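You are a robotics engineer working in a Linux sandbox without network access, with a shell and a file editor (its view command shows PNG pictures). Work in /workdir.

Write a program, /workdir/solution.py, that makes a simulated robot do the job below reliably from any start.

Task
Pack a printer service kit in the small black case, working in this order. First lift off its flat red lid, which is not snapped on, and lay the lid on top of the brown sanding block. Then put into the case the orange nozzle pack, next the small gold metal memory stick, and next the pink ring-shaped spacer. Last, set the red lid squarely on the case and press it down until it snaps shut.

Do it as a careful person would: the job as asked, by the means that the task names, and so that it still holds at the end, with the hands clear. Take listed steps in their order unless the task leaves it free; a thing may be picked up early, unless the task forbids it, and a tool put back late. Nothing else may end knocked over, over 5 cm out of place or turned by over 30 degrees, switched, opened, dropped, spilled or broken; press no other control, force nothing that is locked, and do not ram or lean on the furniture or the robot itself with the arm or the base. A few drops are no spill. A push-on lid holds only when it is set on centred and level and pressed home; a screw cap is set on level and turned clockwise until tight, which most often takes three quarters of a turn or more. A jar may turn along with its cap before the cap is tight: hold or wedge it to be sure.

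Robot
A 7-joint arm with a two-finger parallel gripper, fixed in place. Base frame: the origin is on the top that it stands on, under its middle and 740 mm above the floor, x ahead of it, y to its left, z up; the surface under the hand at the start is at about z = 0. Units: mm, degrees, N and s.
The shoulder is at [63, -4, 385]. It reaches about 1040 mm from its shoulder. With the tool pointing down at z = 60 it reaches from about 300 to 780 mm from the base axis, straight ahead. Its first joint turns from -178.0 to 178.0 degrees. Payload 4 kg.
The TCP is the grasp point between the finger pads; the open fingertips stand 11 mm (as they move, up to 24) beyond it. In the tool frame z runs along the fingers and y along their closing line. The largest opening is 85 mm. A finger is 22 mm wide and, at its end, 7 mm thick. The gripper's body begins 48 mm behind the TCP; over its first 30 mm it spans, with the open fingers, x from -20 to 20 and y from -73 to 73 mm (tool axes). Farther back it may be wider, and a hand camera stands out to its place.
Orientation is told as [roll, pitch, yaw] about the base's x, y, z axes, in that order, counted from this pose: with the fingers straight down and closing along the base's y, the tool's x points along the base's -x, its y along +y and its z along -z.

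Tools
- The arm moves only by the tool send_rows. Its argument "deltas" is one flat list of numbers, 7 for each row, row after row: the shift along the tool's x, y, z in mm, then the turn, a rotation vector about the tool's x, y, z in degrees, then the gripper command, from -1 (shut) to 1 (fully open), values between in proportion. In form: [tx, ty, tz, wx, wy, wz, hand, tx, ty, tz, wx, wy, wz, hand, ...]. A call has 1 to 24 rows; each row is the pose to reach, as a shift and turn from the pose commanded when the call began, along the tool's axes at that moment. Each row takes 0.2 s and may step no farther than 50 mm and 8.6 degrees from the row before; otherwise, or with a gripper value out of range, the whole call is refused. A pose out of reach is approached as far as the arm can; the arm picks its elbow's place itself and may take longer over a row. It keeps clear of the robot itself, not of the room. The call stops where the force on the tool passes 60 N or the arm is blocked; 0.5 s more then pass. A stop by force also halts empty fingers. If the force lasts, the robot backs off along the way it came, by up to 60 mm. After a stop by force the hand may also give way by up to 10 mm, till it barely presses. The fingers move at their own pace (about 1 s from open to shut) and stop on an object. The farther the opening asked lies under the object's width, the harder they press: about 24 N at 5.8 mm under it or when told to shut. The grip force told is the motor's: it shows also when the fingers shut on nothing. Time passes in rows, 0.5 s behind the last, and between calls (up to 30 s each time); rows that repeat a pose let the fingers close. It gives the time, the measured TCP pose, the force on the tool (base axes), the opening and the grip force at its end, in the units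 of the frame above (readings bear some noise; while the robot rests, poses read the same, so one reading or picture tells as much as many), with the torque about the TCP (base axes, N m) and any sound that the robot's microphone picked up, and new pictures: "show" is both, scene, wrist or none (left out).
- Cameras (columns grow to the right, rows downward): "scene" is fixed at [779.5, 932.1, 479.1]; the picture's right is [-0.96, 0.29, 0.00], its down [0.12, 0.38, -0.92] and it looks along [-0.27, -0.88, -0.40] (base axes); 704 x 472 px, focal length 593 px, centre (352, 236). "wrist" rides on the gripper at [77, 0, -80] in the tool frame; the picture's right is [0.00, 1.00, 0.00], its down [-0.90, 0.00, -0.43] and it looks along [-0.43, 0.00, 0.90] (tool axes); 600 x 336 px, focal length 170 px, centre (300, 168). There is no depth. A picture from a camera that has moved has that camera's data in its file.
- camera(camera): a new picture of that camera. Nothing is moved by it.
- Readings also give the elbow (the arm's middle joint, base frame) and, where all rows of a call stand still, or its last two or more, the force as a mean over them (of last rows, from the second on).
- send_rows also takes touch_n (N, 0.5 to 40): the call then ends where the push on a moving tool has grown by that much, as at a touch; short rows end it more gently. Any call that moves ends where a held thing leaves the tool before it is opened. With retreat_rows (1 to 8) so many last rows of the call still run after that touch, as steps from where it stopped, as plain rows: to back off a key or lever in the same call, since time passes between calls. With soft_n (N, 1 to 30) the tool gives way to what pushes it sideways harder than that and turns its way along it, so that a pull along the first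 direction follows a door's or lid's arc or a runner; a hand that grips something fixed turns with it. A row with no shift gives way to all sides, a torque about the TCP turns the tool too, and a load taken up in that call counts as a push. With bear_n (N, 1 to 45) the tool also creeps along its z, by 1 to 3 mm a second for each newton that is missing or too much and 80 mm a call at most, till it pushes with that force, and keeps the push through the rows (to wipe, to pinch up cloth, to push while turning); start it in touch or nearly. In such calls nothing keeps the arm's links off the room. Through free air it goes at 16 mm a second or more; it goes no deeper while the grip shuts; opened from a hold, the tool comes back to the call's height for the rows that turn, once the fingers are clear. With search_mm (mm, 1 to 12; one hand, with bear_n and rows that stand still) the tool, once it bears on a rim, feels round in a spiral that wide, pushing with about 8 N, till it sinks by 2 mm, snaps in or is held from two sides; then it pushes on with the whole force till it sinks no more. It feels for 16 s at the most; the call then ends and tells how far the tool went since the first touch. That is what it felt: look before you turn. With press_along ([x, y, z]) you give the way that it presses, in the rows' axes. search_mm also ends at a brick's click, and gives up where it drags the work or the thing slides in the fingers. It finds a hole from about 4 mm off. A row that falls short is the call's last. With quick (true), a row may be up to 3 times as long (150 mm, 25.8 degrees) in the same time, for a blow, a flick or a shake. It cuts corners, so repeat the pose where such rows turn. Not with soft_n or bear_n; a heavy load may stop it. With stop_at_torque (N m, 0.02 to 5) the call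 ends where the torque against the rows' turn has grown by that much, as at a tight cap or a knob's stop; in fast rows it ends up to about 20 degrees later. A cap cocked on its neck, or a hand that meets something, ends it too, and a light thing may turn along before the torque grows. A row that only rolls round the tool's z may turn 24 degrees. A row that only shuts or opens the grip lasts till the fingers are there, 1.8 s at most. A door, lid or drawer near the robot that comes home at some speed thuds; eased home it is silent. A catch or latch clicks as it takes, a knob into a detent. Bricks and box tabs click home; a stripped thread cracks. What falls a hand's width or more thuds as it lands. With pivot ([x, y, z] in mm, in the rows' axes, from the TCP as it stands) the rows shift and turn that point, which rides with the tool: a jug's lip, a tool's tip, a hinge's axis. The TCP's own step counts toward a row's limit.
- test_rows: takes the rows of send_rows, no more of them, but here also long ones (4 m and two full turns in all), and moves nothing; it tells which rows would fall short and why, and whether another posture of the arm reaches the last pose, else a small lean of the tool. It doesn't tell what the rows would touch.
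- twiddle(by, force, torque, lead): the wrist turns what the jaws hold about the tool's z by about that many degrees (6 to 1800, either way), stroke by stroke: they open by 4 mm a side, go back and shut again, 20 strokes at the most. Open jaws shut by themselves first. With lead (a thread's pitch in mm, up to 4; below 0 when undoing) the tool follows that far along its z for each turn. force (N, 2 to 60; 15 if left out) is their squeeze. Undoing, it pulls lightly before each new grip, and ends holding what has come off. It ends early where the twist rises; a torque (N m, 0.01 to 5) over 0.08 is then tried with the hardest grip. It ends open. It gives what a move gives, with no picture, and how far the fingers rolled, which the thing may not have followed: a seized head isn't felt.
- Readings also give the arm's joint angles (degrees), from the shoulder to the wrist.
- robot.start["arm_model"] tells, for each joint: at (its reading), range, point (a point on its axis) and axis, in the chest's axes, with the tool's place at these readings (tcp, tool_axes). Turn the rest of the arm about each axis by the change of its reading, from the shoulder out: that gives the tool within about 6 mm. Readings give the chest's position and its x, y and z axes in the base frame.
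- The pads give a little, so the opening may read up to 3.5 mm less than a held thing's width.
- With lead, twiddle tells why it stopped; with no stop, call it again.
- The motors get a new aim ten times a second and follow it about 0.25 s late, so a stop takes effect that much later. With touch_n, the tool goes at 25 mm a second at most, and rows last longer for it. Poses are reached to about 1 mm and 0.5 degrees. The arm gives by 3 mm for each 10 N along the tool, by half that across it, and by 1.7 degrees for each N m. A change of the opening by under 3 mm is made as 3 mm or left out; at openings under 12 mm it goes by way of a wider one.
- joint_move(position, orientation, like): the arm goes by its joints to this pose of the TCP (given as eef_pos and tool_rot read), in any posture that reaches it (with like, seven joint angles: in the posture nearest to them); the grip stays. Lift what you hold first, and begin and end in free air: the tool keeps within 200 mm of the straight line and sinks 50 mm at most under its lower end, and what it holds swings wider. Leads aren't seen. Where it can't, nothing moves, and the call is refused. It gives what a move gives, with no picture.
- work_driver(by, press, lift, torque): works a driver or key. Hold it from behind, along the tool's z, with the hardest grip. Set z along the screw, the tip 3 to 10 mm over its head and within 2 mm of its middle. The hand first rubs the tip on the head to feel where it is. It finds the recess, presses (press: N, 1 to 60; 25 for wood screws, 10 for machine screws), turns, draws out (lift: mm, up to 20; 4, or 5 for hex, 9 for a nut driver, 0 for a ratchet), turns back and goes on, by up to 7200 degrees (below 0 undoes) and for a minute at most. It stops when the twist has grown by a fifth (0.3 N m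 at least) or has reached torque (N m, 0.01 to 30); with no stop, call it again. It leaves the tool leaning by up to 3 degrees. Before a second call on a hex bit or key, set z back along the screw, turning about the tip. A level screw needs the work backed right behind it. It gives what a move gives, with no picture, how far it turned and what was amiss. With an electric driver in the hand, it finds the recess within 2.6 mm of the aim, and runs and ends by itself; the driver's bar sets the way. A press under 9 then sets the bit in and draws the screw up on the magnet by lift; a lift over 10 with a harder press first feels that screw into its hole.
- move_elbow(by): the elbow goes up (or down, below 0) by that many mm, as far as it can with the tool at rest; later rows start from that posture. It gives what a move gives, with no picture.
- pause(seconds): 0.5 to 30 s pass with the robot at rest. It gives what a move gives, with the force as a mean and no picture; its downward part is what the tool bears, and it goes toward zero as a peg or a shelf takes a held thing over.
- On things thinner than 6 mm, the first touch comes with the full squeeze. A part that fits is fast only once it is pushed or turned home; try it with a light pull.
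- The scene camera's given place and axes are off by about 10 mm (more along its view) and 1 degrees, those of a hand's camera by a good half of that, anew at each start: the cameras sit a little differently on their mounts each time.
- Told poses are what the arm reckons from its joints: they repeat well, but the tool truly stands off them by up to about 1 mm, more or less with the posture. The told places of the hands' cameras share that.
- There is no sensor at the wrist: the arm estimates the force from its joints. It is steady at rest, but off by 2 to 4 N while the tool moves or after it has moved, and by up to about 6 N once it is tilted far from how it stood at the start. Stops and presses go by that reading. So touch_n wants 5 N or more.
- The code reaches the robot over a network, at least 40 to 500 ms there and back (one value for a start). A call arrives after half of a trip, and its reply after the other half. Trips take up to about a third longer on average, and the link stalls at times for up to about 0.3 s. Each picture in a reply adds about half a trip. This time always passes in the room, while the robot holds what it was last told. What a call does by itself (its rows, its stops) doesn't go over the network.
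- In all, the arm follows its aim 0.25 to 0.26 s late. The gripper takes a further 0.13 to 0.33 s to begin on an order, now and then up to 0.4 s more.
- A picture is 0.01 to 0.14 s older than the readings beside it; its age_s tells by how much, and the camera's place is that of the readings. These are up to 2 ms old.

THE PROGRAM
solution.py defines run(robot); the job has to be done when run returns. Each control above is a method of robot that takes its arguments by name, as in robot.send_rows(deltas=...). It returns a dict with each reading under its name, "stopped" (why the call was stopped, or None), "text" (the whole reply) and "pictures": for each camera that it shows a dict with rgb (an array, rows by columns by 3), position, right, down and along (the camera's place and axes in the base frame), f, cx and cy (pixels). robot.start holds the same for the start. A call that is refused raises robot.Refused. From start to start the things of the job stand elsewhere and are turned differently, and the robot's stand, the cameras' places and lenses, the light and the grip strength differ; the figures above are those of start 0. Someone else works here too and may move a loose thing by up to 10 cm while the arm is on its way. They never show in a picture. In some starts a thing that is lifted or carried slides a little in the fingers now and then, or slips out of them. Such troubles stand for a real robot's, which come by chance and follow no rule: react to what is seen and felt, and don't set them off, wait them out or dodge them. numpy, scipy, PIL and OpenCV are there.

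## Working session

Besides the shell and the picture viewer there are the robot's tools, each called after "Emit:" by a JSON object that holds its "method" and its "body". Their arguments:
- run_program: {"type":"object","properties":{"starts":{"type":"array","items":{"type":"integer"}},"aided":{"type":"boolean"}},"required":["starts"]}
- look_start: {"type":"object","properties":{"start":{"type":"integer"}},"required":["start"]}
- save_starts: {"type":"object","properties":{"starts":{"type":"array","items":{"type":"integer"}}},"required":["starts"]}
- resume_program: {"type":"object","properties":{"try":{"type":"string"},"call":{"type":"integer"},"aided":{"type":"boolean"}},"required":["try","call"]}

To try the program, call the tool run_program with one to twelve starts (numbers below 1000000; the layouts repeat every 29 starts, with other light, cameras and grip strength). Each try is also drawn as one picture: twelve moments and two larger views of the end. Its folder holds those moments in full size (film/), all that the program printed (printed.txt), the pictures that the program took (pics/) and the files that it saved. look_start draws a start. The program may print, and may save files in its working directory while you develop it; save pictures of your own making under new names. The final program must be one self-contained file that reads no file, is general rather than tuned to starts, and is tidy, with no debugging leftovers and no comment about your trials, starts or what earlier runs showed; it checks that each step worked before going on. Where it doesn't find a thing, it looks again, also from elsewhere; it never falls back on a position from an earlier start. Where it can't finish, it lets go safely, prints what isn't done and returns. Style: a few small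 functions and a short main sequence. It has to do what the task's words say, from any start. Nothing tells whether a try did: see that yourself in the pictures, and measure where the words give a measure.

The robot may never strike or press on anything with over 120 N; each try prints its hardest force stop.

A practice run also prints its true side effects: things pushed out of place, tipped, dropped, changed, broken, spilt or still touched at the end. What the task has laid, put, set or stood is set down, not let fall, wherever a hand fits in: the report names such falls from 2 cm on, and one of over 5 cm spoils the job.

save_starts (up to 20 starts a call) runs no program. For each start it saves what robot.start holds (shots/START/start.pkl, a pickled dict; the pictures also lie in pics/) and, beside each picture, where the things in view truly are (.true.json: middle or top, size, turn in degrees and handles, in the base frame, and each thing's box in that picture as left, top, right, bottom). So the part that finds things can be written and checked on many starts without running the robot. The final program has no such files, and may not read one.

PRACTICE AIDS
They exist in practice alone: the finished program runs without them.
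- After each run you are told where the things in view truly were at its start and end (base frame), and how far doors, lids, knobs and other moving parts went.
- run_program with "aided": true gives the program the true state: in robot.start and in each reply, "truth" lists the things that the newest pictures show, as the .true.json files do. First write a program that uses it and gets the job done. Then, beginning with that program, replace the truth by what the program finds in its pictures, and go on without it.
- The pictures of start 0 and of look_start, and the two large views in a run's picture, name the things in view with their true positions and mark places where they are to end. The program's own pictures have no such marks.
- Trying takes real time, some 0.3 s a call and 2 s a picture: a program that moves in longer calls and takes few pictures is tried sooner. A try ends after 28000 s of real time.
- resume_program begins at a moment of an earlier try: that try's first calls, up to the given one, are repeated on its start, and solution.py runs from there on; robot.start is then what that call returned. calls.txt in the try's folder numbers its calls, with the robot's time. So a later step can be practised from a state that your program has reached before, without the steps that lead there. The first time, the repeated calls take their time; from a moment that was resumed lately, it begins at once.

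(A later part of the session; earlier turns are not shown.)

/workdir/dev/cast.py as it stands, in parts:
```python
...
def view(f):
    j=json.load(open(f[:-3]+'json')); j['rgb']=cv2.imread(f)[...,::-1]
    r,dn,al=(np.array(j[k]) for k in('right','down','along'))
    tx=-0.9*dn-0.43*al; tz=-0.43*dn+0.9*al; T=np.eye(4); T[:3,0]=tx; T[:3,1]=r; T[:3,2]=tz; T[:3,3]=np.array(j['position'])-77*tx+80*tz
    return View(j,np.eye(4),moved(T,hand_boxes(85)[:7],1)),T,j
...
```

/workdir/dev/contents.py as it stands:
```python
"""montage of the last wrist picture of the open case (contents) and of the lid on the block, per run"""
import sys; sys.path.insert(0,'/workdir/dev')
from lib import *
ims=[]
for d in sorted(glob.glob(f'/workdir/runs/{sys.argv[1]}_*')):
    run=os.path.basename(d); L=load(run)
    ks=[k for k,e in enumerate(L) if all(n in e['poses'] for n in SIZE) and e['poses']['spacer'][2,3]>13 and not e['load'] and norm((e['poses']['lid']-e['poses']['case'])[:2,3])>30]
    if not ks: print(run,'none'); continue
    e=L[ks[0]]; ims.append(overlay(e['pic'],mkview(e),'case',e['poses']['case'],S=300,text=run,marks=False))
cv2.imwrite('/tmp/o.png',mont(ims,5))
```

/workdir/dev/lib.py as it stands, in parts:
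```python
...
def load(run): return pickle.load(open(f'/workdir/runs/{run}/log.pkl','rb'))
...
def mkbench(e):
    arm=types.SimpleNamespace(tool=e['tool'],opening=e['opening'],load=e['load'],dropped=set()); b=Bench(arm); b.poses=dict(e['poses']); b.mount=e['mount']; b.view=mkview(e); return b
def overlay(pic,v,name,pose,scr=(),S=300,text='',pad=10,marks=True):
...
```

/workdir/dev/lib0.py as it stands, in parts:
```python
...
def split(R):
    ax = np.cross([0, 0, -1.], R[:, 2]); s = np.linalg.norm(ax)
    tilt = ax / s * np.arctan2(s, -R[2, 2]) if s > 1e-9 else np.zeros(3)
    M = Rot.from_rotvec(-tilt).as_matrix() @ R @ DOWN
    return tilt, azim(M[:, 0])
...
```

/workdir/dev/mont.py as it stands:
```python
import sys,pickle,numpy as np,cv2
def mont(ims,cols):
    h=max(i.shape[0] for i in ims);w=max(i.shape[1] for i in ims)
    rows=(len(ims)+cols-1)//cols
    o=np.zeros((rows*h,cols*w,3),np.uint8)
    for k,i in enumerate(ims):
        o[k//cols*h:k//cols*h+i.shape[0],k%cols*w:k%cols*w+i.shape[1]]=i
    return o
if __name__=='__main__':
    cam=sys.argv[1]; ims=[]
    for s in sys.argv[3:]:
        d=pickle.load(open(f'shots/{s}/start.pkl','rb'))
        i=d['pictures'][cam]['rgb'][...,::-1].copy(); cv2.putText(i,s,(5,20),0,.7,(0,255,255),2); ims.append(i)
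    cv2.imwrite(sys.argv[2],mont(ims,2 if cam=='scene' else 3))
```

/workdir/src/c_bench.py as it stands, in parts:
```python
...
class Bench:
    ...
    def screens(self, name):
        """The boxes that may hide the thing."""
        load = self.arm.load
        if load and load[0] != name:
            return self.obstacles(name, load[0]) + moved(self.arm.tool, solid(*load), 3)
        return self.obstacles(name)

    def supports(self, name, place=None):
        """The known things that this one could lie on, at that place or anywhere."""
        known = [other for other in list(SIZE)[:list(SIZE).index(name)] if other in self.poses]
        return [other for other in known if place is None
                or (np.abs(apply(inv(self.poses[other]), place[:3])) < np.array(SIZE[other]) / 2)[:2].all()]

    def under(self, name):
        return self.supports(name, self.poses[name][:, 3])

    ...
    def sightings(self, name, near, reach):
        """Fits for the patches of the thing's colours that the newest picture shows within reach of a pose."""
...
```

Emit:
{"method": "run_program", "body": {"starts": [1010,1020,1027,1001,1003,1006,1008,1011,1013,1016,1018,1023]}}

```text
start 1010: the program ran to its end; ended at 579 s after 296 calls; force stops 0; side effects: none; picture: runs/068_start1010/film.png
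truly, at the start (base frame, mm): fuse case lid middle [399.0, 344.0, 67.0], turned 180.0 degrees; sanding block middle [385.0, 268.0, 15.0], turned -2.0 degrees; nozzle pack middle [562.0, 307.0, 9.0], turned 155.0 degrees; fuse case middle [400.0, 344.0, 30.0], turned 180.0 degrees; metal memory stick middle [148.0, 347.0, 3.0], turned -62.0 degrees; pink printed spacer middle [598.0, 466.0, 10.0], turned -146.0 degrees; sponge middle [200.0, 200.0, 16.0]
truly, at the end (base frame, mm): fuse case lid middle [400.0, 344.0, 67.0], turned 180.0 degrees; sanding block middle [386.0, 268.0, 15.0], turned -2.0 degrees; fuse case middle [400.0, 344.0, 30.0], turned 180.0 degrees; sponge middle [200.0, 200.0, 16.0]; steel tweezers middle [384.0, 20.0, 4.0], turned 166.0 degrees; tweezer leaf middle [387.0, 14.0, 4.0], turned to -0.0 degrees (shut 0.0, open 4.0); spare build plate middle [700.0, 190.0, 3.0], turned 180.0 degrees; pink printed cube middle [538.0, 12.0, 13.0], turned 116.0 degrees; grey printed bracket middle [440.0, -52.0, 18.0], turned -32.0 degrees; ruler middle [700.0, 85.0, 2.0], turned 180.0 degrees
truly, parts that move: tweezer leaf turns from 0 (shut) to 4 (open) degrees: -0 at the start, -0 to -0 on the way, -0 at the end
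153 DROP pack [319. 357.   9.] 60
156 RETRY the pack slipped out
Trying again: the pack slipped out.
200 RETRY the pack slipped out
Trying again: the pack slipped out.
234 RETRY the pack slipped out
Trying again: the pack slipped out.
328 DROP stick [431. 386.   3.] 63
331 RETRY the stick slipped out
Trying again: the stick slipped out.
379 LAID stick True [582. 389. 107.] [45. 68. -0. 50. 21. 68. 68.]
379 RETRY the stick had to be moved first
Trying again: the stick had to be moved first.
446 DROP spacer [426. 386.  10.] 57
449 RETRY the spacer slipped out
Trying again: the spacer slipped out.
476 RETRY the fingers missed the spacer
Trying again: the fingers missed the spacer.
493 RETRY the spacer has moved
Trying again: the spacer has moved.
end 578 snapped True cpu 45

start 1020: the program ran to its end; ended at 433 s after 220 calls; force stops 0; side effects: none; picture: runs/068_start1020/film.png
truly, at the start (base frame, mm): fuse case lid middle [381.0, 246.0, 67.0], turned 0.0 degrees; sanding block middle [458.0, 137.0, 15.0], turned 79.0 degrees; nozzle pack middle [810.0, 345.0, 9.0], turned 21.0 degrees; fuse case middle [381.0, 246.0, 30.0], turned 0.0 degrees; metal memory stick middle [420.0, 307.0, 3.0], turned -21.0 degrees; pink printed spacer middle [480.0, 518.0, 10.0], turned -161.0 degrees; sponge middle [250.0, 200.0, 16.0]
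truly, at the end (base frame, mm): fuse case lid middle [381.0, 249.0, 67.0], turned 0.0 degrees; sanding block middle [458.0, 137.0, 15.0], turned 79.0 degrees; fuse case middle [381.0, 249.0, 30.0], turned 0.0 degrees; sponge middle [250.0, 200.0, 16.0]; tweezer leaf middle [437.0, 14.0, 4.0], turned to -0.0 degrees (shut 0.0, open 4.0); steel tweezers middle [434.0, 20.0, 4.0], turned 166.0 degrees; pink printed cube middle [588.0, 12.0, 13.0], turned 116.0 degrees; grey printed bracket middle [490.0, -52.0, 18.0], turned -32.0 degrees; wire brush middle [300.0, -68.0, 20.0], turned -179.0 degrees; blue printed gear middle [585.0, -50.0, 10.0], turned 79.0 degrees; stuck first layer middle [750.0, 190.0, 9.0], turned 180.0 degrees; spare build plate middle [750.0, 190.0, 3.0], turned 180.0 degrees; cross screwdriver middle [480.0, -120.0, 15.0], turned -178.0 degrees; microfibre cloth middle [23.0, 105.0, 3.0], its own corners [[173.0, 272.0, 3.0], [-142.0, 255.0, 4.0], [-128.0, -61.0, 3.0], [190.0, -46.0, 5.0]], 100% lying open; blue printed hook middle [651.0, -23.0, 8.0], turned -106.0 degrees; green printed cube middle [710.0, 35.0, 13.0], turned -143.0 degrees
truly, parts that move: tweezer leaf turns from 0 (shut) to 4 (open) degrees: -0 at the start, -0 to -0 on the way, -0 at the end
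201 LAID stick True [594. 369. 104.] [35. 64.  0. 56.  0. 60. -3.]
201 RETRY the stick had to be moved first
Trying again: the stick had to be moved first.
236 DROP stick [389. 205.   3.] 63
239 RETRY the stick slipped out
Trying again: the stick slipped out.
246 confirm stick [390. 205.   3.] False pic 45
253 confirm stick [390. 205.   3.] False pic 46
267 confirm stick [346. 529.   8.] False pic 49
302 LAID stick False [413. 243. 250.] [ 35.  16.  -2. 129.  18.  10. -23.]
320 DRAGGED stick
320 RETRY the stick had to be moved first
Trying again: the stick had to be moved first.
end 433 snapped True cpu 42

start 1027: the program ran to its end; ended at 474 s after 249 calls; force stops 0; side effects: none; picture: runs/068_start1027/film.png
truly, at the start (base frame, mm): fuse case lid middle [449.0, 253.0, 67.0], turned 180.0 degrees; sanding block middle [295.0, -31.0, 15.0], turned -91.0 degrees; nozzle pack middle [749.0, 399.0, 9.0], turned -2.0 degrees; fuse case middle [450.0, 253.0, 30.0], turned 180.0 degrees; metal memory stick middle [145.0, 336.0, 3.0], turned -83.0 degrees; pink printed spacer middle [347.0, 300.0, 10.0], turned 32.0 degrees
truly, at the end (base frame, mm): fuse case lid middle [448.0, 254.0, 67.0], turned 180.0 degrees; sanding block middle [295.0, -31.0, 15.0], turned -91.0 degrees; fuse case middle [448.0, 254.0, 30.0], turned 180.0 degrees; sponge middle [250.0, 100.0, 16.0]; steel tweezers middle [434.0, -80.0, 4.0], turned 166.0 degrees; tweezer leaf middle [437.0, -86.0, 4.0], turned to -0.0 degrees (shut 0.0, open 4.0); stuck first layer middle [750.0, 90.0, 9.0], turned 180.0 degrees; spare build plate middle [750.0, 90.0, 3.0], turned 180.0 degrees; pink printed cube middle [588.0, -88.0, 13.0], turned 116.0 degrees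; grey printed bracket middle [490.0, -152.0, 18.0], turned -32.0 degrees; ruler middle [750.0, -15.0, 2.0], turned 180.0 degrees; green printed cube middle [710.0, -65.0, 13.0], turned -143.0 degrees
truly, parts that move: tweezer leaf turns from 0 (shut) to 4 (open) degrees: -0 at the start, -0 to -0 on the way, -0 at the end
168 RETRY the pack isn't in its place
Trying again: the pack isn't in its place.
221 LAID pack True [594. 280. 116.] [ 43.  54.  -1. 108. -70. -36. -65.]
221 RETRY the pack had to be moved first
Trying again: the pack had to be moved first.
303 DROP stick [515. 266.   3.] 63
306 RETRY the stick slipped out
Trying again: the stick slipped out.
356 LAID stick True [638. 290. 109.] [35. 66. -1. 53. 22. 66. 68.]
356 RETRY the stick had to be moved first
Trying again: the stick had to be moved first.
end 473 snapped True cpu 37

start 1001: the program ran to its end; ended at 544 s after 284 calls; force stops 0; side effects: none; picture: runs/068_start1001/film.png
truly, at the start (base frame, mm): fuse case lid middle [449.0, 281.0, 67.0], turned 180.0 degrees; sanding block middle [528.0, 112.0, 15.0], turned -10.0 degrees; nozzle pack middle [447.0, 370.0, 9.0], turned -131.0 degrees; fuse case middle [450.0, 281.0, 30.0], turned 180.0 degrees; metal memory stick middle [345.0, 182.0, 3.0], turned -56.0 degrees; pink printed spacer middle [237.0, 388.0, 10.0], turned -34.0 degrees; sponge middle [250.0, 150.0, 16.0]; tweezer leaf middle [437.0, -36.0, 4.0], turned to -0.0 degrees (shut 0.0, open 4.0); steel tweezers middle [434.0, -30.0, 4.0], turned 166.0 degrees
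truly, at the end (base frame, mm): fuse case lid middle [451.0, 280.0, 66.0], turned -179.0 degrees; sanding block middle [528.0, 112.0, 15.0], turned -10.0 degrees; fuse case middle [451.0, 280.0, 30.0], turned -179.0 degrees; sponge middle [250.0, 150.0, 16.0]; steel tweezers middle [434.0, -30.0, 4.0], turned 166.0 degrees; tweezer leaf middle [437.0, -36.0, 4.0], turned to -0.0 degrees (shut 0.0, open 4.0); stuck first layer middle [750.0, 140.0, 9.0], turned 180.0 degrees; spare build plate middle [750.0, 140.0, 3.0], turned 180.0 degrees; pink printed cube middle [588.0, -38.0, 13.0], turned 116.0 degrees; grey printed bracket middle [490.0, -102.0, 18.0], turned -32.0 degrees; ruler middle [750.0, 35.0, 2.0], turned 180.0 degrees; green printed cube middle [710.0, -15.0, 13.0], turned -143.0 degrees; blue printed gear middle [585.0, -100.0, 10.0], turned 79.0 degrees; blue printed hook middle [651.0, -73.0, 8.0], turned -106.0 degrees
truly, parts that move: tweezer leaf turns from 0 (shut) to 4 (open) degrees: -0 at the start, -0 to -0 on the way, -0 at the end
110 RETRY the fingers met something beside the pack
Trying again: the fingers met something beside the pack.
125 RETRY the pack has moved
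Trying again: the pack has moved.
149 DROP pack [461. 337.   9.] 60
151 RETRY the pack slipped out
Trying again: the pack slipped out.
200 LAID pack True [627. 309.  95.] [29. 64.  0. 58. -0. 58. -2.]
200 RETRY the pack had to be moved first
Trying again: the pack had to be moved first.
210 confirm block [529. 113.  15.] False pic 40
315 DROP stick [384. 286.   3.] 63
317 RETRY the stick slipped out
Trying again: the stick slipped out.
329 confirm stick [383. 287.   3.] False pic 60
358 confirm stick [383. 288.   3.] False pic 66
387 confirm stick [383. 288.   3.] False pic 71
432 LAID stick True [619. 311. 105.] [29. 56. -1. 75.  2. 38. -4.]
432 RETRY the stick had to be moved first
Trying again: the stick had to be moved first.
end 544 snapped True cpu 56

start 1003: the program ran to its end; ended at 402 s after 214 calls; force stops 0; side effects: none; picture: runs/068_start1003/film.png
truly, at the start (base frame, mm): fuse case lid middle [378.0, 235.0, 67.0], turned 43.0 degrees; sanding block middle [415.0, 87.0, 15.0], turned 95.0 degrees; nozzle pack middle [517.0, 104.0, 9.0], turned -169.0 degrees; fuse case middle [378.0, 235.0, 30.0], turned 43.0 degrees; metal memory stick middle [140.0, 326.0, 3.0], turned -94.0 degrees; pink printed spacer middle [152.0, 425.0, 10.0], turned 105.0 degrees; sponge middle [250.0, 150.0, 16.0]
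truly, at the end (base frame, mm): fuse case lid middle [378.0, 235.0, 67.0], turned 42.0 degrees; sanding block middle [415.0, 87.0, 15.0], turned 95.0 degrees; fuse case middle [378.0, 235.0, 30.0], turned 43.0 degrees; sponge middle [250.0, 150.0, 16.0]; tweezer leaf middle [437.0, -36.0, 4.0], turned to -0.0 degrees (shut 0.0, open 4.0); steel tweezers middle [434.0, -30.0, 4.0], turned 166.0 degrees; pink printed cube middle [588.0, -38.0, 13.0], turned 116.0 degrees; grey printed bracket middle [490.0, -102.0, 18.0], turned -32.0 degrees; wire brush middle [300.0, -118.0, 20.0], turned -179.0 degrees; spare build plate middle [750.0, 140.0, 3.0], turned 180.0 degrees; blue printed gear middle [585.0, -100.0, 10.0], turned 79.0 degrees; microfibre cloth middle [23.0, 55.0, 3.0], its own corners [[174.0, 222.0, 3.0], [-142.0, 205.0, 4.0], [-128.0, -111.0, 3.0], [190.0, -96.0, 5.0]], 100% lying open; green printed cube middle [710.0, -15.0, 13.0], turned -143.0 degrees
truly, parts that move: tweezer leaf turns from 0 (shut) to 4 (open) degrees: -0 at the start, -0 to -0 on the way, -0 at the end
164 DROP stick [337. 254.   3.] 63
166 RETRY the stick slipped out
Trying again: the stick slipped out.
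213 LAID stick True [571. 315. 107.] [ 27.  71.   1.  41. -10.  85. -24.]
213 RETRY the stick had to be moved first
Trying again: the stick had to be moved first.
278 DROP spacer [366. 283.  10.] 57
281 RETRY the spacer slipped out
Trying again: the spacer slipped out.
292 LAID spacer False [428. 216. 250.] [ 32.  16.   0. 129.  11.  10. -15.]
310 DRAGGED spacer
310 RETRY the spacer had to be moved first
Trying again: the spacer had to be moved first.
end 402 snapped True cpu 26

start 1006: the program ran to its end; ended at 339 s after 204 calls; force stops 0; side effects: none; picture: runs/068_start1006/film.png
truly, at the start (base frame, mm): fuse case lid middle [465.0, 214.0, 67.0], turned 9.0 degrees; sanding block middle [472.0, 125.0, 15.0], turned 0.0 degrees; nozzle pack middle [443.0, 355.0, 9.0], turned -144.0 degrees; fuse case middle [465.0, 214.0, 30.0], turned 9.0 degrees; metal memory stick middle [253.0, 450.0, 3.0], turned 138.0 degrees; pink printed spacer middle [332.0, 305.0, 10.0], turned -180.0 degrees; sponge middle [200.0, 150.0, 16.0]; steel tweezers middle [384.0, -30.0, 4.0], turned 166.0 degrees; tweezer leaf middle [387.0, -36.0, 4.0], turned to -0.0 degrees (shut 0.0, open 4.0); pink printed cube middle [538.0, -38.0, 13.0], turned 116.0 degrees; grey printed bracket middle [440.0, -102.0, 18.0], turned -32.0 degrees
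truly, at the end (base frame, mm): fuse case lid middle [464.0, 214.0, 67.0], turned 9.0 degrees; sanding block middle [472.0, 125.0, 15.0], turned 0.0 degrees; fuse case middle [464.0, 214.0, 30.0], turned 9.0 degrees; spare build plate middle [700.0, 140.0, 3.0], turned 180.0 degrees; steel tweezers middle [384.0, -30.0, 4.0], turned 166.0 degrees; pink printed cube middle [538.0, -38.0, 13.0], turned 116.0 degrees; tweezer leaf middle [387.0, -36.0, 4.0], turned to -0.0 degrees (shut 0.0, open 4.0); sponge middle [200.0, 150.0, 16.0]; green printed cube middle [660.0, -15.0, 13.0], turned -143.0 degrees; ruler middle [700.0, 35.0, 2.0], turned 180.0 degrees; grey printed bracket middle [440.0, -102.0, 18.0], turned -32.0 degrees; blue printed hook middle [601.0, -73.0, 8.0], turned -106.0 degrees; blue printed gear middle [535.0, -100.0, 10.0], turned 79.0 degrees; white printed spacer middle [648.0, -116.0, 10.0], turned 42.0 degrees; cross screwdriver middle [430.0, -170.0, 15.0], turned -178.0 degrees; hex key middle [620.0, -165.0, 3.0], turned -175.0 degrees
truly, parts that move: tweezer leaf turns from 0 (shut) to 4 (open) degrees: -0 at the start, -0 to -0 on the way, -0 at the end
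162 DROP stick [401. 194.   3.] 63
165 RETRY the stick slipped out
Trying again: the stick slipped out.
175 confirm stick [399. 195.   3.] False pic 35
210 RETRY the stick slipped out
Trying again: the stick slipped out.
259 RETRY the fingers missed the spacer
Trying again: the fingers missed the spacer.
271 RETRY the spacer has moved
Trying again: the spacer has moved.
end 339 snapped True cpu 30

start 1008: the program ran to its end; ended at 413 s after 230 calls; force stops 0; side effects: none; picture: runs/068_start1008/film.png
truly, at the start (base frame, mm): fuse case lid middle [430.0, -313.0, 67.0], turned 155.0 degrees; sanding block middle [166.0, -221.0, 15.0], turned 116.0 degrees; nozzle pack middle [654.0, -118.0, 9.0], turned 50.0 degrees; fuse case middle [430.0, -313.0, 30.0], turned 155.0 degrees; metal memory stick middle [226.0, 208.0, 3.0], turned -7.0 degrees; pink printed spacer middle [514.0, -265.0, 10.0], turned -5.0 degrees; sponge middle [247.0, -106.0, 16.0]
truly, at the end (base frame, mm): fuse case lid middle [431.0, -314.0, 66.0], turned 156.0 degrees; sanding block middle [166.0, -221.0, 15.0], turned 116.0 degrees; fuse case middle [431.0, -314.0, 30.0], turned 156.0 degrees; pink printed cube middle [354.0, -478.0, 13.0], turned 71.0 degrees; steel tweezers middle [250.0, -363.0, 4.0], turned 121.0 degrees; tweezer leaf middle [249.0, -370.0, 4.0], turned to -0.0 degrees (shut 0.0, open 4.0); spare build plate middle [594.0, -467.0, 3.0], turned 135.0 degrees; green printed cube middle [456.0, -548.0, 13.0], turned 172.0 degrees; grey printed bracket middle [239.0, -454.0, 18.0], turned -77.0 degrees; blue printed gear middle [308.0, -520.0, 10.0], turned 34.0 degrees; blue printed hook middle [373.0, -547.0, 8.0], turned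 -151.0 degrees; ruler middle [520.0, -541.0, 2.0], turned 135.0 degrees; sponge middle [247.0, -106.0, 16.0]; white printed spacer middle [376.0, -611.0, 10.0], turned -3.0 degrees; orange printed gear middle [470.0, -612.0, 10.0], turned 135.0 degrees; cross screwdriver middle [184.0, -495.0, 15.0], turned 137.0 degrees
truly, parts that move: tweezer leaf turns from 0 (shut) to 4 (open) degrees: -0 at the start, -0 to -0 on the way, -0 at the end; sliding caliper jaw slides from 0 (shut) to 150 (open) mm: 21 at the start, 21 to 21 on the way, 21 at the end
184 DROP stick [ 455. -279.    3.] 63
187 RETRY the stick slipped out
Trying again: the stick slipped out.
216 RETRY the stick slipped out
Trying again: the stick slipped out.
262 LAID stick True [ 647. -251.  108.] [-24.  56.  -0.  76.  -1.  38.   4.]
262 RETRY the stick had to be moved first
Trying again: the stick had to be moved first.
328 DROP spacer [ 464. -277.   10.] 57
330 RETRY the spacer slipped out
Trying again: the spacer slipped out.
end 413 snapped True cpu 30

start 1011: the program ran to its end; ended at 509 s after 229 calls; force stops 0; side effects: none; picture: runs/068_start1011/film.png
truly, at the start (base frame, mm): fuse case lid middle [124.0, -451.0, 67.0], turned 66.0 degrees; sanding block middle [4.0, -253.0, 15.0], turned -158.0 degrees; nozzle pack middle [271.0, -537.0, 9.0], turned 40.0 degrees; fuse case middle [124.0, -451.0, 30.0], turned 66.0 degrees; metal memory stick middle [307.0, -342.0, 3.0], turned -41.0 degrees; pink printed spacer middle [455.0, -542.0, 10.0], turned -103.0 degrees; sponge middle [150.0, -200.0, 16.0]
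truly, at the end (base frame, mm): fuse case lid middle [124.0, -452.0, 67.0], turned 66.0 degrees; sanding block middle [4.0, -253.0, 15.0], turned -158.0 degrees; fuse case middle [124.0, -452.0, 30.0], turned 66.0 degrees; steel tweezers middle [-30.0, -384.0, 4.0], turned 76.0 degrees; tweezer leaf middle [-36.0, -387.0, 4.0], turned to -0.0 degrees (shut 0.0, open 4.0); pink printed cube middle [-38.0, -538.0, 13.0], turned 26.0 degrees; grey printed bracket middle [-102.0, -440.0, 18.0], turned -122.0 degrees; blue printed gear middle [-100.0, -535.0, 10.0], turned -11.0 degrees; green printed cube middle [-15.0, -660.0, 13.0], turned 127.0 degrees; sponge middle [150.0, -200.0, 16.0]; stuck first layer middle [140.0, -700.0, 9.0], turned 90.0 degrees; blue printed hook middle [-73.0, -601.0, 8.0], turned 164.0 degrees; spare build plate middle [140.0, -700.0, 3.0], turned 90.0 degrees; ruler middle [35.0, -700.0, 2.0], turned 90.0 degrees; cross screwdriver middle [-170.0, -430.0, 15.0], turned 92.0 degrees; white printed spacer middle [-116.0, -648.0, 10.0], turned -48.0 degrees
truly, parts that move: tweezer leaf turns from 0 (shut) to 4 (open) degrees: -0 at the start, -0 to -0 on the way, -0 at the end
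214 DROP stick [ 157. -474.    3.] 63
217 RETRY the stick slipped out
Trying again: the stick slipped out.
231 LAID stick False [ 160. -453.  250.] [-81.  20.  -0. 123. -19.  13.  28.]
248 DRAGGED stick
248 RETRY the stick had to be moved first
Trying again: the stick had to be moved first.
372 LAID stick True [ 320. -457.  108.] [-63.  47.   0. 125.  10. -27.  -3.]
372 RETRY the stick had to be moved first
Trying again: the stick had to be moved first.
end 508 snapped True cpu 62

start 1013: the program ran to its end; ended at 380 s after 199 calls; force stops 0; side effects: none; picture: runs/068_start1013/film.png
truly, at the start (base frame, mm): fuse case lid middle [489.0, 208.0, 67.0], turned 163.0 degrees; sanding block middle [346.0, 141.0, 15.0], turned 84.0 degrees; nozzle pack middle [543.0, 384.0, 9.0], turned 101.0 degrees; fuse case middle [490.0, 208.0, 30.0], turned 163.0 degrees; metal memory stick middle [430.0, 473.0, 3.0], turned -37.0 degrees; pink printed spacer middle [301.0, 453.0, 10.0], turned 1.0 degrees; sponge middle [250.0, 200.0, 16.0]
truly, at the end (base frame, mm): fuse case lid middle [489.0, 208.0, 67.0], turned 162.0 degrees; sanding block middle [346.0, 141.0, 15.0], turned 84.0 degrees; fuse case middle [489.0, 208.0, 30.0], turned 163.0 degrees; steel tweezers middle [434.0, 20.0, 4.0], turned 166.0 degrees; tweezer leaf middle [437.0, 14.0, 4.0], turned to -0.0 degrees (shut 0.0, open 4.0); pink printed cube middle [588.0, 12.0, 13.0], turned 116.0 degrees; sponge middle [250.0, 200.0, 16.0]; grey printed bracket middle [490.0, -52.0, 18.0], turned -32.0 degrees; stuck first layer middle [750.0, 190.0, 9.0], turned 180.0 degrees; spare build plate middle [750.0, 190.0, 3.0], turned 180.0 degrees; blue printed gear middle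 [585.0, -50.0, 10.0], turned 79.0 degrees; green printed cube middle [710.0, 35.0, 13.0], turned -143.0 degrees; blue printed hook middle [651.0, -23.0, 8.0], turned -106.0 degrees; ruler middle [750.0, 85.0, 2.0], turned 180.0 degrees; cross screwdriver middle [480.0, -120.0, 15.0], turned -178.0 degrees; white printed spacer middle [698.0, -66.0, 10.0], turned 42.0 degrees
truly, parts that move: tweezer leaf turns from 0 (shut) to 4 (open) degrees: -0 at the start, -0 to -0 on the way, -0 at the end
186 DROP stick [489. 251.   3.] 63
188 RETRY the stick slipped out
Trying again: the stick slipped out.
205 LAID stick False [417. 238. 250.] [ 36.  16.   1. 129.  11.  10. -16.]
222 DRAGGED stick
222 RETRY the stick had to be moved first
Trying again: the stick had to be moved first.
264 LAID stick True [584. 386. 105.] [37. 64.  0. 56. -0. 61. -3.]
264 RETRY the stick had to be moved first
Trying again: the stick had to be moved first.
end 380 snapped True cpu 32

start 1016: the program ran to its end; ended at 387 s after 213 calls; force stops 0; side effects: none; picture: runs/068_start1016/film.png
truly, at the start (base frame, mm): fuse case lid middle [363.0, 228.0, 67.0], turned -57.0 degrees; sanding block middle [381.0, 68.0, 15.0], turned -62.0 degrees; nozzle pack middle [708.0, 428.0, 9.0], turned 170.0 degrees; fuse case middle [362.0, 228.0, 30.0], turned -57.0 degrees; metal memory stick middle [414.0, 406.0, 3.0], turned -171.0 degrees; pink printed spacer middle [470.0, 124.0, 10.0], turned 34.0 degrees; sponge middle [250.0, 150.0, 16.0]
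truly, at the end (base frame, mm): fuse case lid middle [365.0, 228.0, 67.0], turned -57.0 degrees; sanding block middle [381.0, 68.0, 15.0], turned -62.0 degrees; fuse case middle [363.0, 229.0, 30.0], turned -57.0 degrees; sponge middle [250.0, 150.0, 16.0]; tweezer leaf middle [437.0, -36.0, 4.0], turned to -0.0 degrees (shut 0.0, open 4.0); steel tweezers middle [434.0, -30.0, 4.0], turned 166.0 degrees; grey printed bracket middle [490.0, -102.0, 18.0], turned -32.0 degrees; pink printed cube middle [588.0, -38.0, 13.0], turned 116.0 degrees; wire brush middle [300.0, -118.0, 20.0], turned -179.0 degrees; microfibre cloth middle [23.0, 55.0, 3.0], its own corners [[173.0, 222.0, 3.0], [-142.0, 205.0, 4.0], [-128.0, -111.0, 3.0], [190.0, -96.0, 5.0]], 100% lying open; blue printed gear middle [585.0, -100.0, 10.0], turned 79.0 degrees; stuck first layer middle [750.0, 140.0, 9.0], turned 180.0 degrees; spare build plate middle [750.0, 140.0, 3.0], turned 180.0 degrees
truly, parts that move: tweezer leaf turns from 0 (shut) to 4 (open) degrees: -0 at the start, -0 to -0 on the way, -0 at the end
165 DROP stick [399. 250.   3.] 63
168 RETRY the stick slipped out
Trying again: the stick slipped out.
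182 LAID stick False [443. 185. 250.] [ 26.  16.  -0. 129.  10.  10. -14.]
196 DRAGGED stick
196 RETRY the stick had to be moved first
Trying again: the stick had to be moved first.
245 LAID stick True [548. 306. 108.] [ 14.  55.  -1.  94. -60.  39. -54.]
245 RETRY the stick had to be moved first
Trying again: the stick had to be moved first.
311 DROP spacer [413. 177.  10.] 57
313 RETRY the spacer slipped out
Trying again: the spacer slipped out.
end 387 snapped True cpu 37

start 1018: the program ran to its end; ended at 619 s after 283 calls; force stops 0; side effects: none; picture: runs/068_start1018/film.png
truly, at the start (base frame, mm): fuse case lid middle [443.0, -104.0, 67.0], turned 98.0 degrees; sanding block middle [203.0, -221.0, 15.0], turned -116.0 degrees; nozzle pack middle [442.0, -274.0, 9.0], turned -173.0 degrees; fuse case middle [443.0, -105.0, 30.0], turned 98.0 degrees; metal memory stick middle [598.0, 2.0, 3.0], turned -44.0 degrees; pink printed spacer middle [433.0, 71.0, 10.0], turned -111.0 degrees; sponge middle [283.0, -71.0, 16.0]
truly, at the end (base frame, mm): fuse case lid middle [444.0, -104.0, 67.0], turned 98.0 degrees; sanding block middle [203.0, -221.0, 15.0], turned -115.0 degrees; fuse case middle [444.0, -105.0, 30.0], turned 98.0 degrees; sponge middle [283.0, -71.0, 16.0]; tweezer leaf middle [284.0, -334.0, 4.0], turned to -0.0 degrees (shut 0.0, open 4.0); steel tweezers middle [285.0, -328.0, 4.0], turned 121.0 degrees; pink printed cube middle [389.0, -443.0, 13.0], turned 71.0 degrees; grey printed bracket middle [274.0, -419.0, 18.0], turned -77.0 degrees; wire brush middle [129.0, -296.0, 20.0], turned 136.0 degrees; stuck first layer middle [629.0, -431.0, 9.0], turned 135.0 degrees; spare build plate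 middle [629.0, -431.0, 3.0], turned 135.0 degrees; blue printed gear middle [343.0, -484.0, 10.0], turned 34.0 degrees; green printed cube middle [491.0, -513.0, 13.0], turned 172.0 degrees; microfibre cloth middle [55.0, 22.0, 3.0], its own corners [[280.0, 35.0, 3.0], [45.0, 245.0, 4.0], [-169.0, 12.0, 3.0], [66.0, -203.0, 5.0]], 100% lying open; blue printed hook middle [408.0, -512.0, 8.0], turned -151.0 degrees
truly, parts that move: tweezer leaf turns from 0 (shut) to 4 (open) degrees: -0 at the start, -0 to -0 on the way, -0 at the end
209 RETRY the fingers missed the stick
Trying again: the fingers missed the stick.
225 RETRY the stick has moved
Trying again: the stick has moved.
253 DROP stick [ 485. -112.    3.] 63
256 RETRY the stick slipped out
Trying again: the stick slipped out.
272 LAID stick False [ 458. -143.  250.] [-21.  16.  -0. 130. -10.  10.  14.]
289 DRAGGED stick
289 RETRY the stick had to be moved first
Trying again: the stick had to be moved first.
302 confirm block [ 203. -222.   15.] False pic 47
452 LAID stick True [ 593. -175.  108.] [-20.  48.  -0. 119.   5. -22.  -1.]
452 RETRY the stick had to be moved first
Trying again: the stick had to be moved first.
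530 DROP spacer [ 400. -103.   10.] 57
533 RETRY the spacer slipped out
Trying again: the spacer slipped out.
end 619 snapped True cpu 57

start 1023: the program ran to its end; ended at 459 s after 241 calls; force stops 0; side effects: none; picture: runs/068_start1023/film.png
truly, at the start (base frame, mm): fuse case lid middle [247.0, -525.0, 67.0], turned -171.0 degrees; sanding block middle [65.0, -272.0, 15.0], turned -63.0 degrees; nozzle pack middle [391.0, -628.0, 9.0], turned -49.0 degrees; fuse case middle [248.0, -525.0, 30.0], turned -171.0 degrees; metal memory stick middle [504.0, -494.0, 3.0], turned -143.0 degrees; pink printed spacer middle [348.0, -307.0, 10.0], turned 31.0 degrees; sponge middle [200.0, -250.0, 16.0]; steel tweezers middle [20.0, -434.0, 4.0], turned 76.0 degrees; tweezer leaf middle [14.0, -437.0, 4.0], turned to -0.0 degrees (shut 0.0, open 4.0)
truly, at the end (base frame, mm): fuse case lid middle [247.0, -526.0, 67.0], turned -169.0 degrees; sanding block middle [65.0, -272.0, 15.0], turned -63.0 degrees; fuse case middle [247.0, -525.0, 30.0], turned -170.0 degrees; stuck first layer middle [189.0, -744.0, 9.0], turned 90.0 degrees; spare build plate middle [189.0, -744.0, 3.0], turned 90.0 degrees; pink printed cube middle [12.0, -588.0, 13.0], turned 26.0 degrees; steel tweezers middle [20.0, -434.0, 4.0], turned 76.0 degrees; tweezer leaf middle [14.0, -437.0, 4.0], turned to -0.0 degrees (shut 0.0, open 4.0); sponge middle [200.0, -250.0, 16.0]; green printed cube middle [35.0, -710.0, 13.0], turned 127.0 degrees; ruler middle [85.0, -750.0, 2.0], turned 90.0 degrees; grey printed bracket middle [-52.0, -490.0, 18.0], turned -122.0 degrees; blue printed hook middle [-23.0, -651.0, 8.0], turned 164.0 degrees; blue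 printed gear middle [-50.0, -585.0, 10.0], turned -11.0 degrees; white printed spacer middle [-66.0, -698.0, 10.0], turned -48.0 degrees; cross screwdriver middle [-120.0, -480.0, 15.0], turned 92.0 degrees
truly, parts that move: tweezer leaf turns from 0 (shut) to 4 (open) degrees: -0 at the start, -0 to -0 on the way, -0 at the end; sliding caliper jaw slides from 0 (shut) to 150 (open) mm: 21 at the start, 21 to 21 on the way, 21 at the end
132 DROP pack [ 238. -582.    9.] 57
135 RETRY the pack slipped out
Trying again: the pack slipped out.
215 DROP stick [ 182. -540.    3.] 63
218 RETRY the stick slipped out
Trying again: the stick slipped out.
232 LAID stick False [ 206. -434.  250.] [-74.  19.   0. 123. -18.  14.  26.]
249 DRAGGED stick
249 RETRY the stick had to be moved first
Trying again: the stick had to be moved first.
281 RETRY the fingers missed the stick
Trying again: the fingers missed the stick.
308 RETRY the stick has moved
Trying again: the stick has moved.
321 confirm block [  66. -274.   15.] False pic 54
end 459 snapped True cpu 38
```

```bash
cd /workdir && OMP_NUM_THREADS=1 python3 dev/contents.py 068; for a in "1011 248 372" "1018 289 452" "1001 317 432"; do set -- $a; echo == $1; awk -v a=$2 -v b=$3 '$1>=a && $1<=b' runs/068_start$1/events.txt | grep -E "fit|confirm|RETRY|grip " | sed 's/np.int64//g; s/array//' | cut -c1-90 | tr '\n' ';'; echo; done
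```

```text
== 1011
248 RETRY the stick had to be moved first;254 fit stick 0.83 [185.0, -467.0, 8.0] moved 0;256 fit stick 0.74 [185.0, -466.0, 8.0] moved 1;256 confirm stick [ 186. -467.    8.] True pic 44;256 fit case 0.99 [123.0, -451.0, 30.0] moved 1;256 grip stick None;259 grip stick ((50), (70), 2.6, ([ 182., -465.,   26.]), 10);278 fit stick 0.41 [191.0, -456.0, 3.0] moved 13;288 fit stick 0.85 [185.0, -467.0, 8.0] moved 1;291 fit stick 0.7 [184.0, -466.0, 8.0] moved 1;291 confirm stick [ 185. -466.    8.] True pic 49;291 grip stick ((50), (70), 2.6, ([ 182., -465.,   26.]), 10);307 fit stick 0.34 [191.0, -471.0, 8.0] moved 8;316 fit stick 0.78 [185.0, -468.0, 8.0] moved 2;320 fit stick 0.73 [185.0, -466.0, 8.0] moved 1;320 confirm stick [ 184. -466.    8.] True pic 53;320 grip stick ((50), (70), 2.6, ([ 182., -465.,   26.]), 10);372 RETRY the stick had to be moved first;
== 1018
289 RETRY the stick had to be moved first;296 fit case 0.81 [443.0, -106.0, 30.0] moved 1;298 fit case 0.97 [443.0, -106.0, 30.0] moved 1;298 confirm case [ 444. -105.   30.] True pic 46;302 fit block 0 [196.0, -227.0, 15.0] moved 9;302 confirm block [ 203. -222.   15.] False pic 47;304 fit lid 0.97 [203.0, -222.0, 36.0] moved 0;307 fit lid 0.97 [203.0, -222.0, 36.0] moved 0;307 confirm lid [ 203. -222.   36.] True pic 49;312 fit pack 0.93 [443.0, -99.0, 13.0] moved 2;314 fit pack 0.86 [442.0, -99.0, 13.0] moved 1;314 confirm pack [442. -97.  13.] True pic 51;317 fit spacer 0.92 [434.0, 71.0, 10.0] moved 0;320 fit spacer 0.75 [434.0, 70.0, 10.0] moved 0;320 confirm spacer [434.  71.  10.] True pic 53;335 fit stick 0.8 [507.0, -83.0, 8.0] moved 2;338 fit stick 0.59 [506.0, -82.0, 8.0] moved 1;338 confirm stick [508. -84.   8.] True pic 57;338 fit case 0.65 [443.0, -105.0, 30.0] moved 1;338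 grip stick None;341 grip stick ((50), (70), 2.6, ([504., -83.,  26.]), 10);356 fit stick 0.44 [430.0, -67.0, 25.0] moved 79;369 fit stick 0.67 [507.0, -88.0, 8.0] moved 6;372 fit stick 0.76 [506.0, -82.0, 8.0] moved 5;372 confirm stick [506. -82.   8.] True pic 62;372 grip stick ((50), (70), 2.6, ([504., -83.,  26.]), 10);388 fit stick 0.43 [431.0, -67.0, 25.0] moved 79;400 fit stick 0.8 [506.0, -83.0, 8.0] moved 1;403 fit stick 0.78 [506.0, -82.0, 8.0] moved 0;403 confirm stick [506. -82.   8.] True pic 66;403 grip stick ((50), (70), 2.6, ([504., -83.,  26.]), 10);452 RETRY the stick had to be moved first;
== 1001
317 RETRY the stick slipped out;329 fit stick 0.31 [421.0, 283.0, 25.0] moved 44;329 confirm stick [383. 287.   3.] False pic 60;334 fit stick 0.6 [384.0, 288.0, 3.0] moved 1;337 fit stick 0.75 [383.0, 288.0, 3.0] moved 2;337 confirm stick [383. 287.   3.] True pic 62;337 fit case 0.6 [450.0, 281.0, 30.0] moved 1;337 grip stick None;344 grip stick ((50), (70), 2.6, ([380., 288.,  24.]), 10);351 fit stick 0.35 [466.0, 293.0, 25.0] moved 86;358 fit stick 0.33 [380.0, 282.0, 8.0] moved 8;358 confirm stick [383. 288.   3.] False pic 66;365 fit stick 0.68 [384.0, 288.0, 3.0] moved 2;368 fit stick 0.74 [383.0, 288.0, 3.0] moved 2;368 confirm stick [383. 288.   3.] True pic 68;368 grip stick ((50), (70), 2.6, ([380., 288.,  24.]), 10);380 fit stick 0.31 [466.0, 293.0, 25.0] moved 86;387 fit stick 0.33 [425.0, 282.0, 25.0] moved 48;387 confirm stick [383. 288.   3.] False pic 71;393 fit stick 0.72 [384.0, 288.0, 3.0] moved 1;396 fit stick 0.8 [383.0, 288.0, 3.0] moved 1;396 confirm stick [383. 288.   3.] True pic 73;396 grip stick ((50), (70), 2.6, ([380., 288.,  24.]), 10);432 RETRY the stick had to be moved first;
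```

View /tmp/o.png

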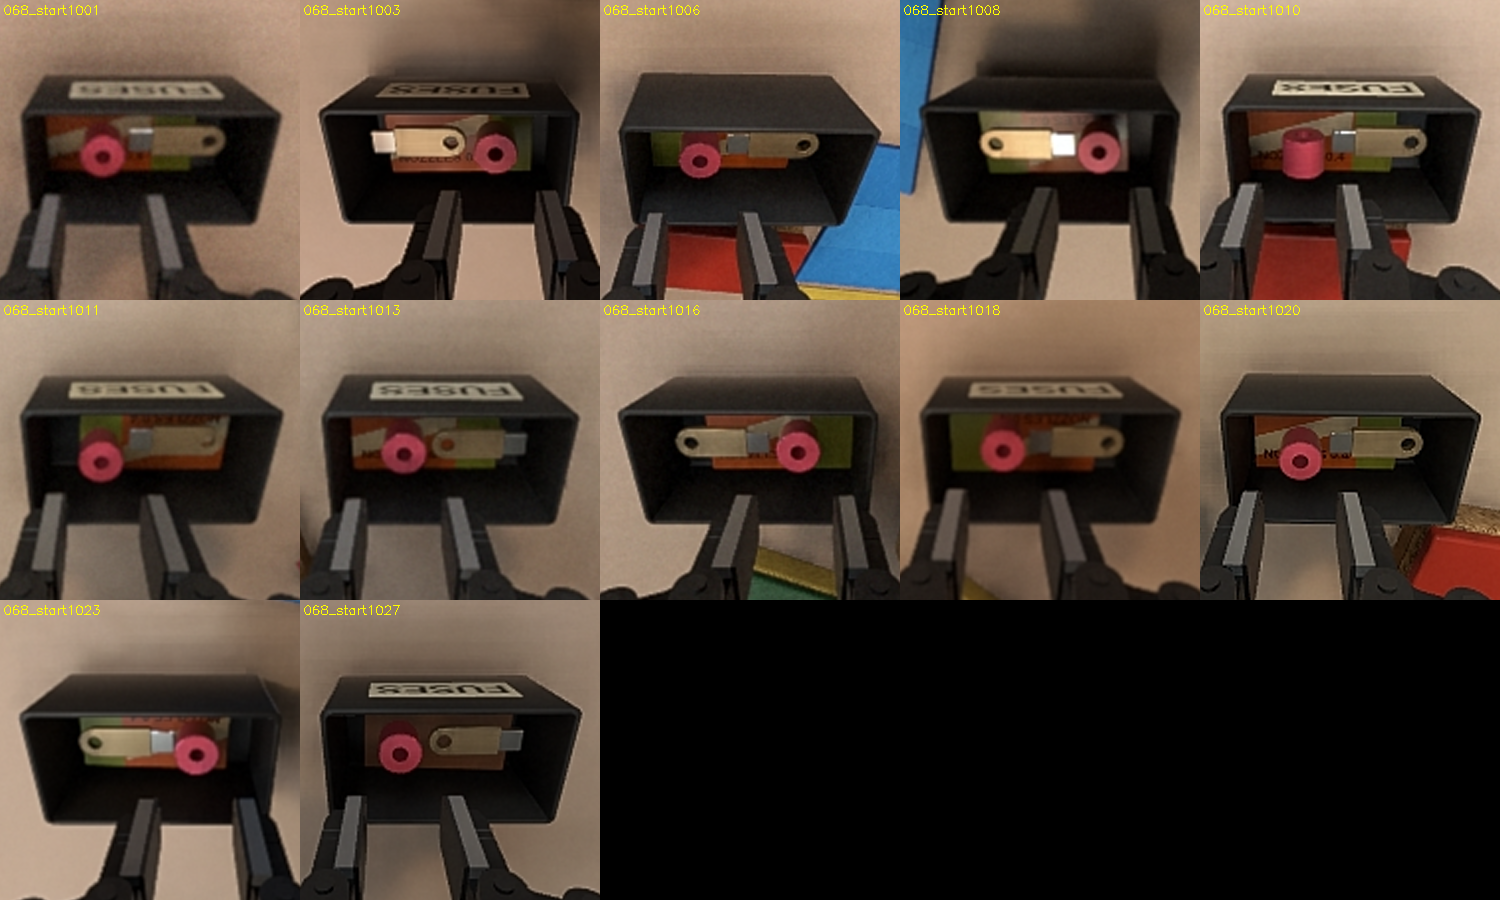

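```bash
cd /workdir && cat > dev/incase.py <<'E'
"""scores of a stick in the case: where there is none, and where there is one"""
import sys; sys.path.insert(0,'/workdir/dev')
from lib import *
import multiprocessing
def work(run):
    L=load(run); out=[]
    for i,e in enumerate(L):
        P=e['poses']
        if 'case' not in P or 'pack' not in P or e['load']: continue
        b=mkbench(e); b.taken={'lid','pack','stick'}; b.arm.dropped={'stick'}
        if 'case' not in b.under('pack') or P['pack'][2,3]>20 or 'lid' not in P or 'case' in b.under('lid'): continue
        cam=b.view.camera[:3,3]
        if norm(cam[:2]-P['case'][:2,3])>110 or cam[2]>400: continue
        inside='stick' in P and 'case' in b.under('stick') and P['stick'][2,3]>20
        if inside and 'spacer' in P and 'case' in b.under('spacer'): continue
        if not inside and 'stick' not in P: continue
        b.poses.pop('stick')
        fits=[f for f in b.sightings('stick',P['case'],50) if 'case' in b.supports('stick',f.pose[:,3])]
        out.append((run,i,inside,round(max([0]+[f.score for f in fits]),2),round(cam[2])))
    return out
if __name__=='__main__':
    runs=[d.split('/')[3] for p in sys.argv[1:] for d in sorted(glob.glob(f'/workdir/runs/{p}*/log.pkl'))]
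    with multiprocessing.Pool(2) as P: R=sum(P.map(work,runs,1),[])
    for inside in (False,True):
        s=np.array([r[3] for r in R if r[2]==inside]); print('inside',inside,len(s),np.percentile(s,[0,1,5,25,50,75,95,99,100]).round(2))
    print(sorted([r for r in R if not r[2]],key=lambda r:-r[3])[:10]); print(sorted([r for r in R if r[2]],key=lambda r:r[3])[:10])
E
time OMP_NUM_THREADS=1 timeout 560 python3 dev/incase.py 068 065 061 046 040
```

```text
inside False 251 [0.   0.   0.   0.28 0.32 0.37 0.51 0.82 0.85]
inside True 111 [0.   0.   0.14 0.67 0.76 0.84 0.91 0.96 0.99]
[('065_start1010', 51, np.False_, np.float64(0.85), 321), ('065_start1010', 45, False, np.float64(0.82), 222), ('065_start1010', 46, np.False_, np.float64(0.82), 222), ('065_start1010', 47, np.False_, np.float64(0.82), 328), ('065_start1010', 52, np.False_, np.float64(0.76), 212), ('065_start1010', 50, np.False_, np.float64(0.73), 216), ('065_start1010', 48, np.False_, np.float64(0.66), 218), ('040_start229', 34, False, np.float64(0.65), 338), ('068_start1006', 39, False, np.float64(0.57), 204), ('065_start1027', 34, False, np.float64(0.56), 193)]
[('046_start1024', 74, np.True_, 0, 240), ('046_start1024', 82, np.True_, 0, 299), ('046_start1024', 83, np.True_, 0, 192), ('046_start1024', 97, np.True_, 0, 305), ('046_start1024', 98, np.True_, 0, 196), ('046_start1024', 100, np.True_, 0, 176), ('046_start1028', 67, np.True_, np.float64(0.28), 202), ('065_start1022', 96, np.True_, np.float64(0.29), 350), ('061_start300162', 43, np.True_, np.float64(0.29), 183), ('068_start1027', 63, np.True_, np.float64(0.3), 172)]
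real	3m40.174s
user	6m51.324s
sys	0m13.745s
```

```bash
cd /workdir && sed -i "s/^    print(sorted(\[r for r in R if not r\[2\]\].*/    pickle.dump(R,open('\/tmp\/incase.pkl','wb'))/" dev/incase.py && (time OMP_NUM_THREADS=1 timeout 560 python3 dev/incase.py 068 065 061 046 040) 2>&1 | grep inside; cat > /tmp/a.py <<'E'
import sys; sys.path.insert(0,'/workdir/dev')
from lib import *
R=pickle.load(open('/tmp/incase.pkl','rb')); ims=[]
for run,i,inside,s,z in [r for r in sorted(R,key=lambda r:-r[3]) if not r[2] and r[0]!='065_start1010'][:10]:
    e=load(run)[i]; b=mkbench(e); b.taken={'lid','pack','stick'}; b.arm.dropped={'stick'}; b.poses.pop('stick')
    f=max([f for f in b.sightings('stick',b.poses['case'],50) if 'case' in b.supports('stick',f.pose[:,3])],key=lambda f:f.score)
    ims.append(overlay(e['pic'],b.view,'stick',f.pose,b.screens('stick'),S=280,text=f'{run[4:]} {i} {s} z{f.pose[2,3]:.0f}',pad=35))
cv2.imwrite('/tmp/o.png',mont(ims,5))
E
OMP_NUM_THREADS=1 python3 /tmp/a.py
```

```text
inside False 251 [0.   0.   0.   0.28 0.32 0.37 0.51 0.82 0.85]
inside True 111 [0.   0.   0.14 0.67 0.76 0.84 0.91 0.96 0.99]
```

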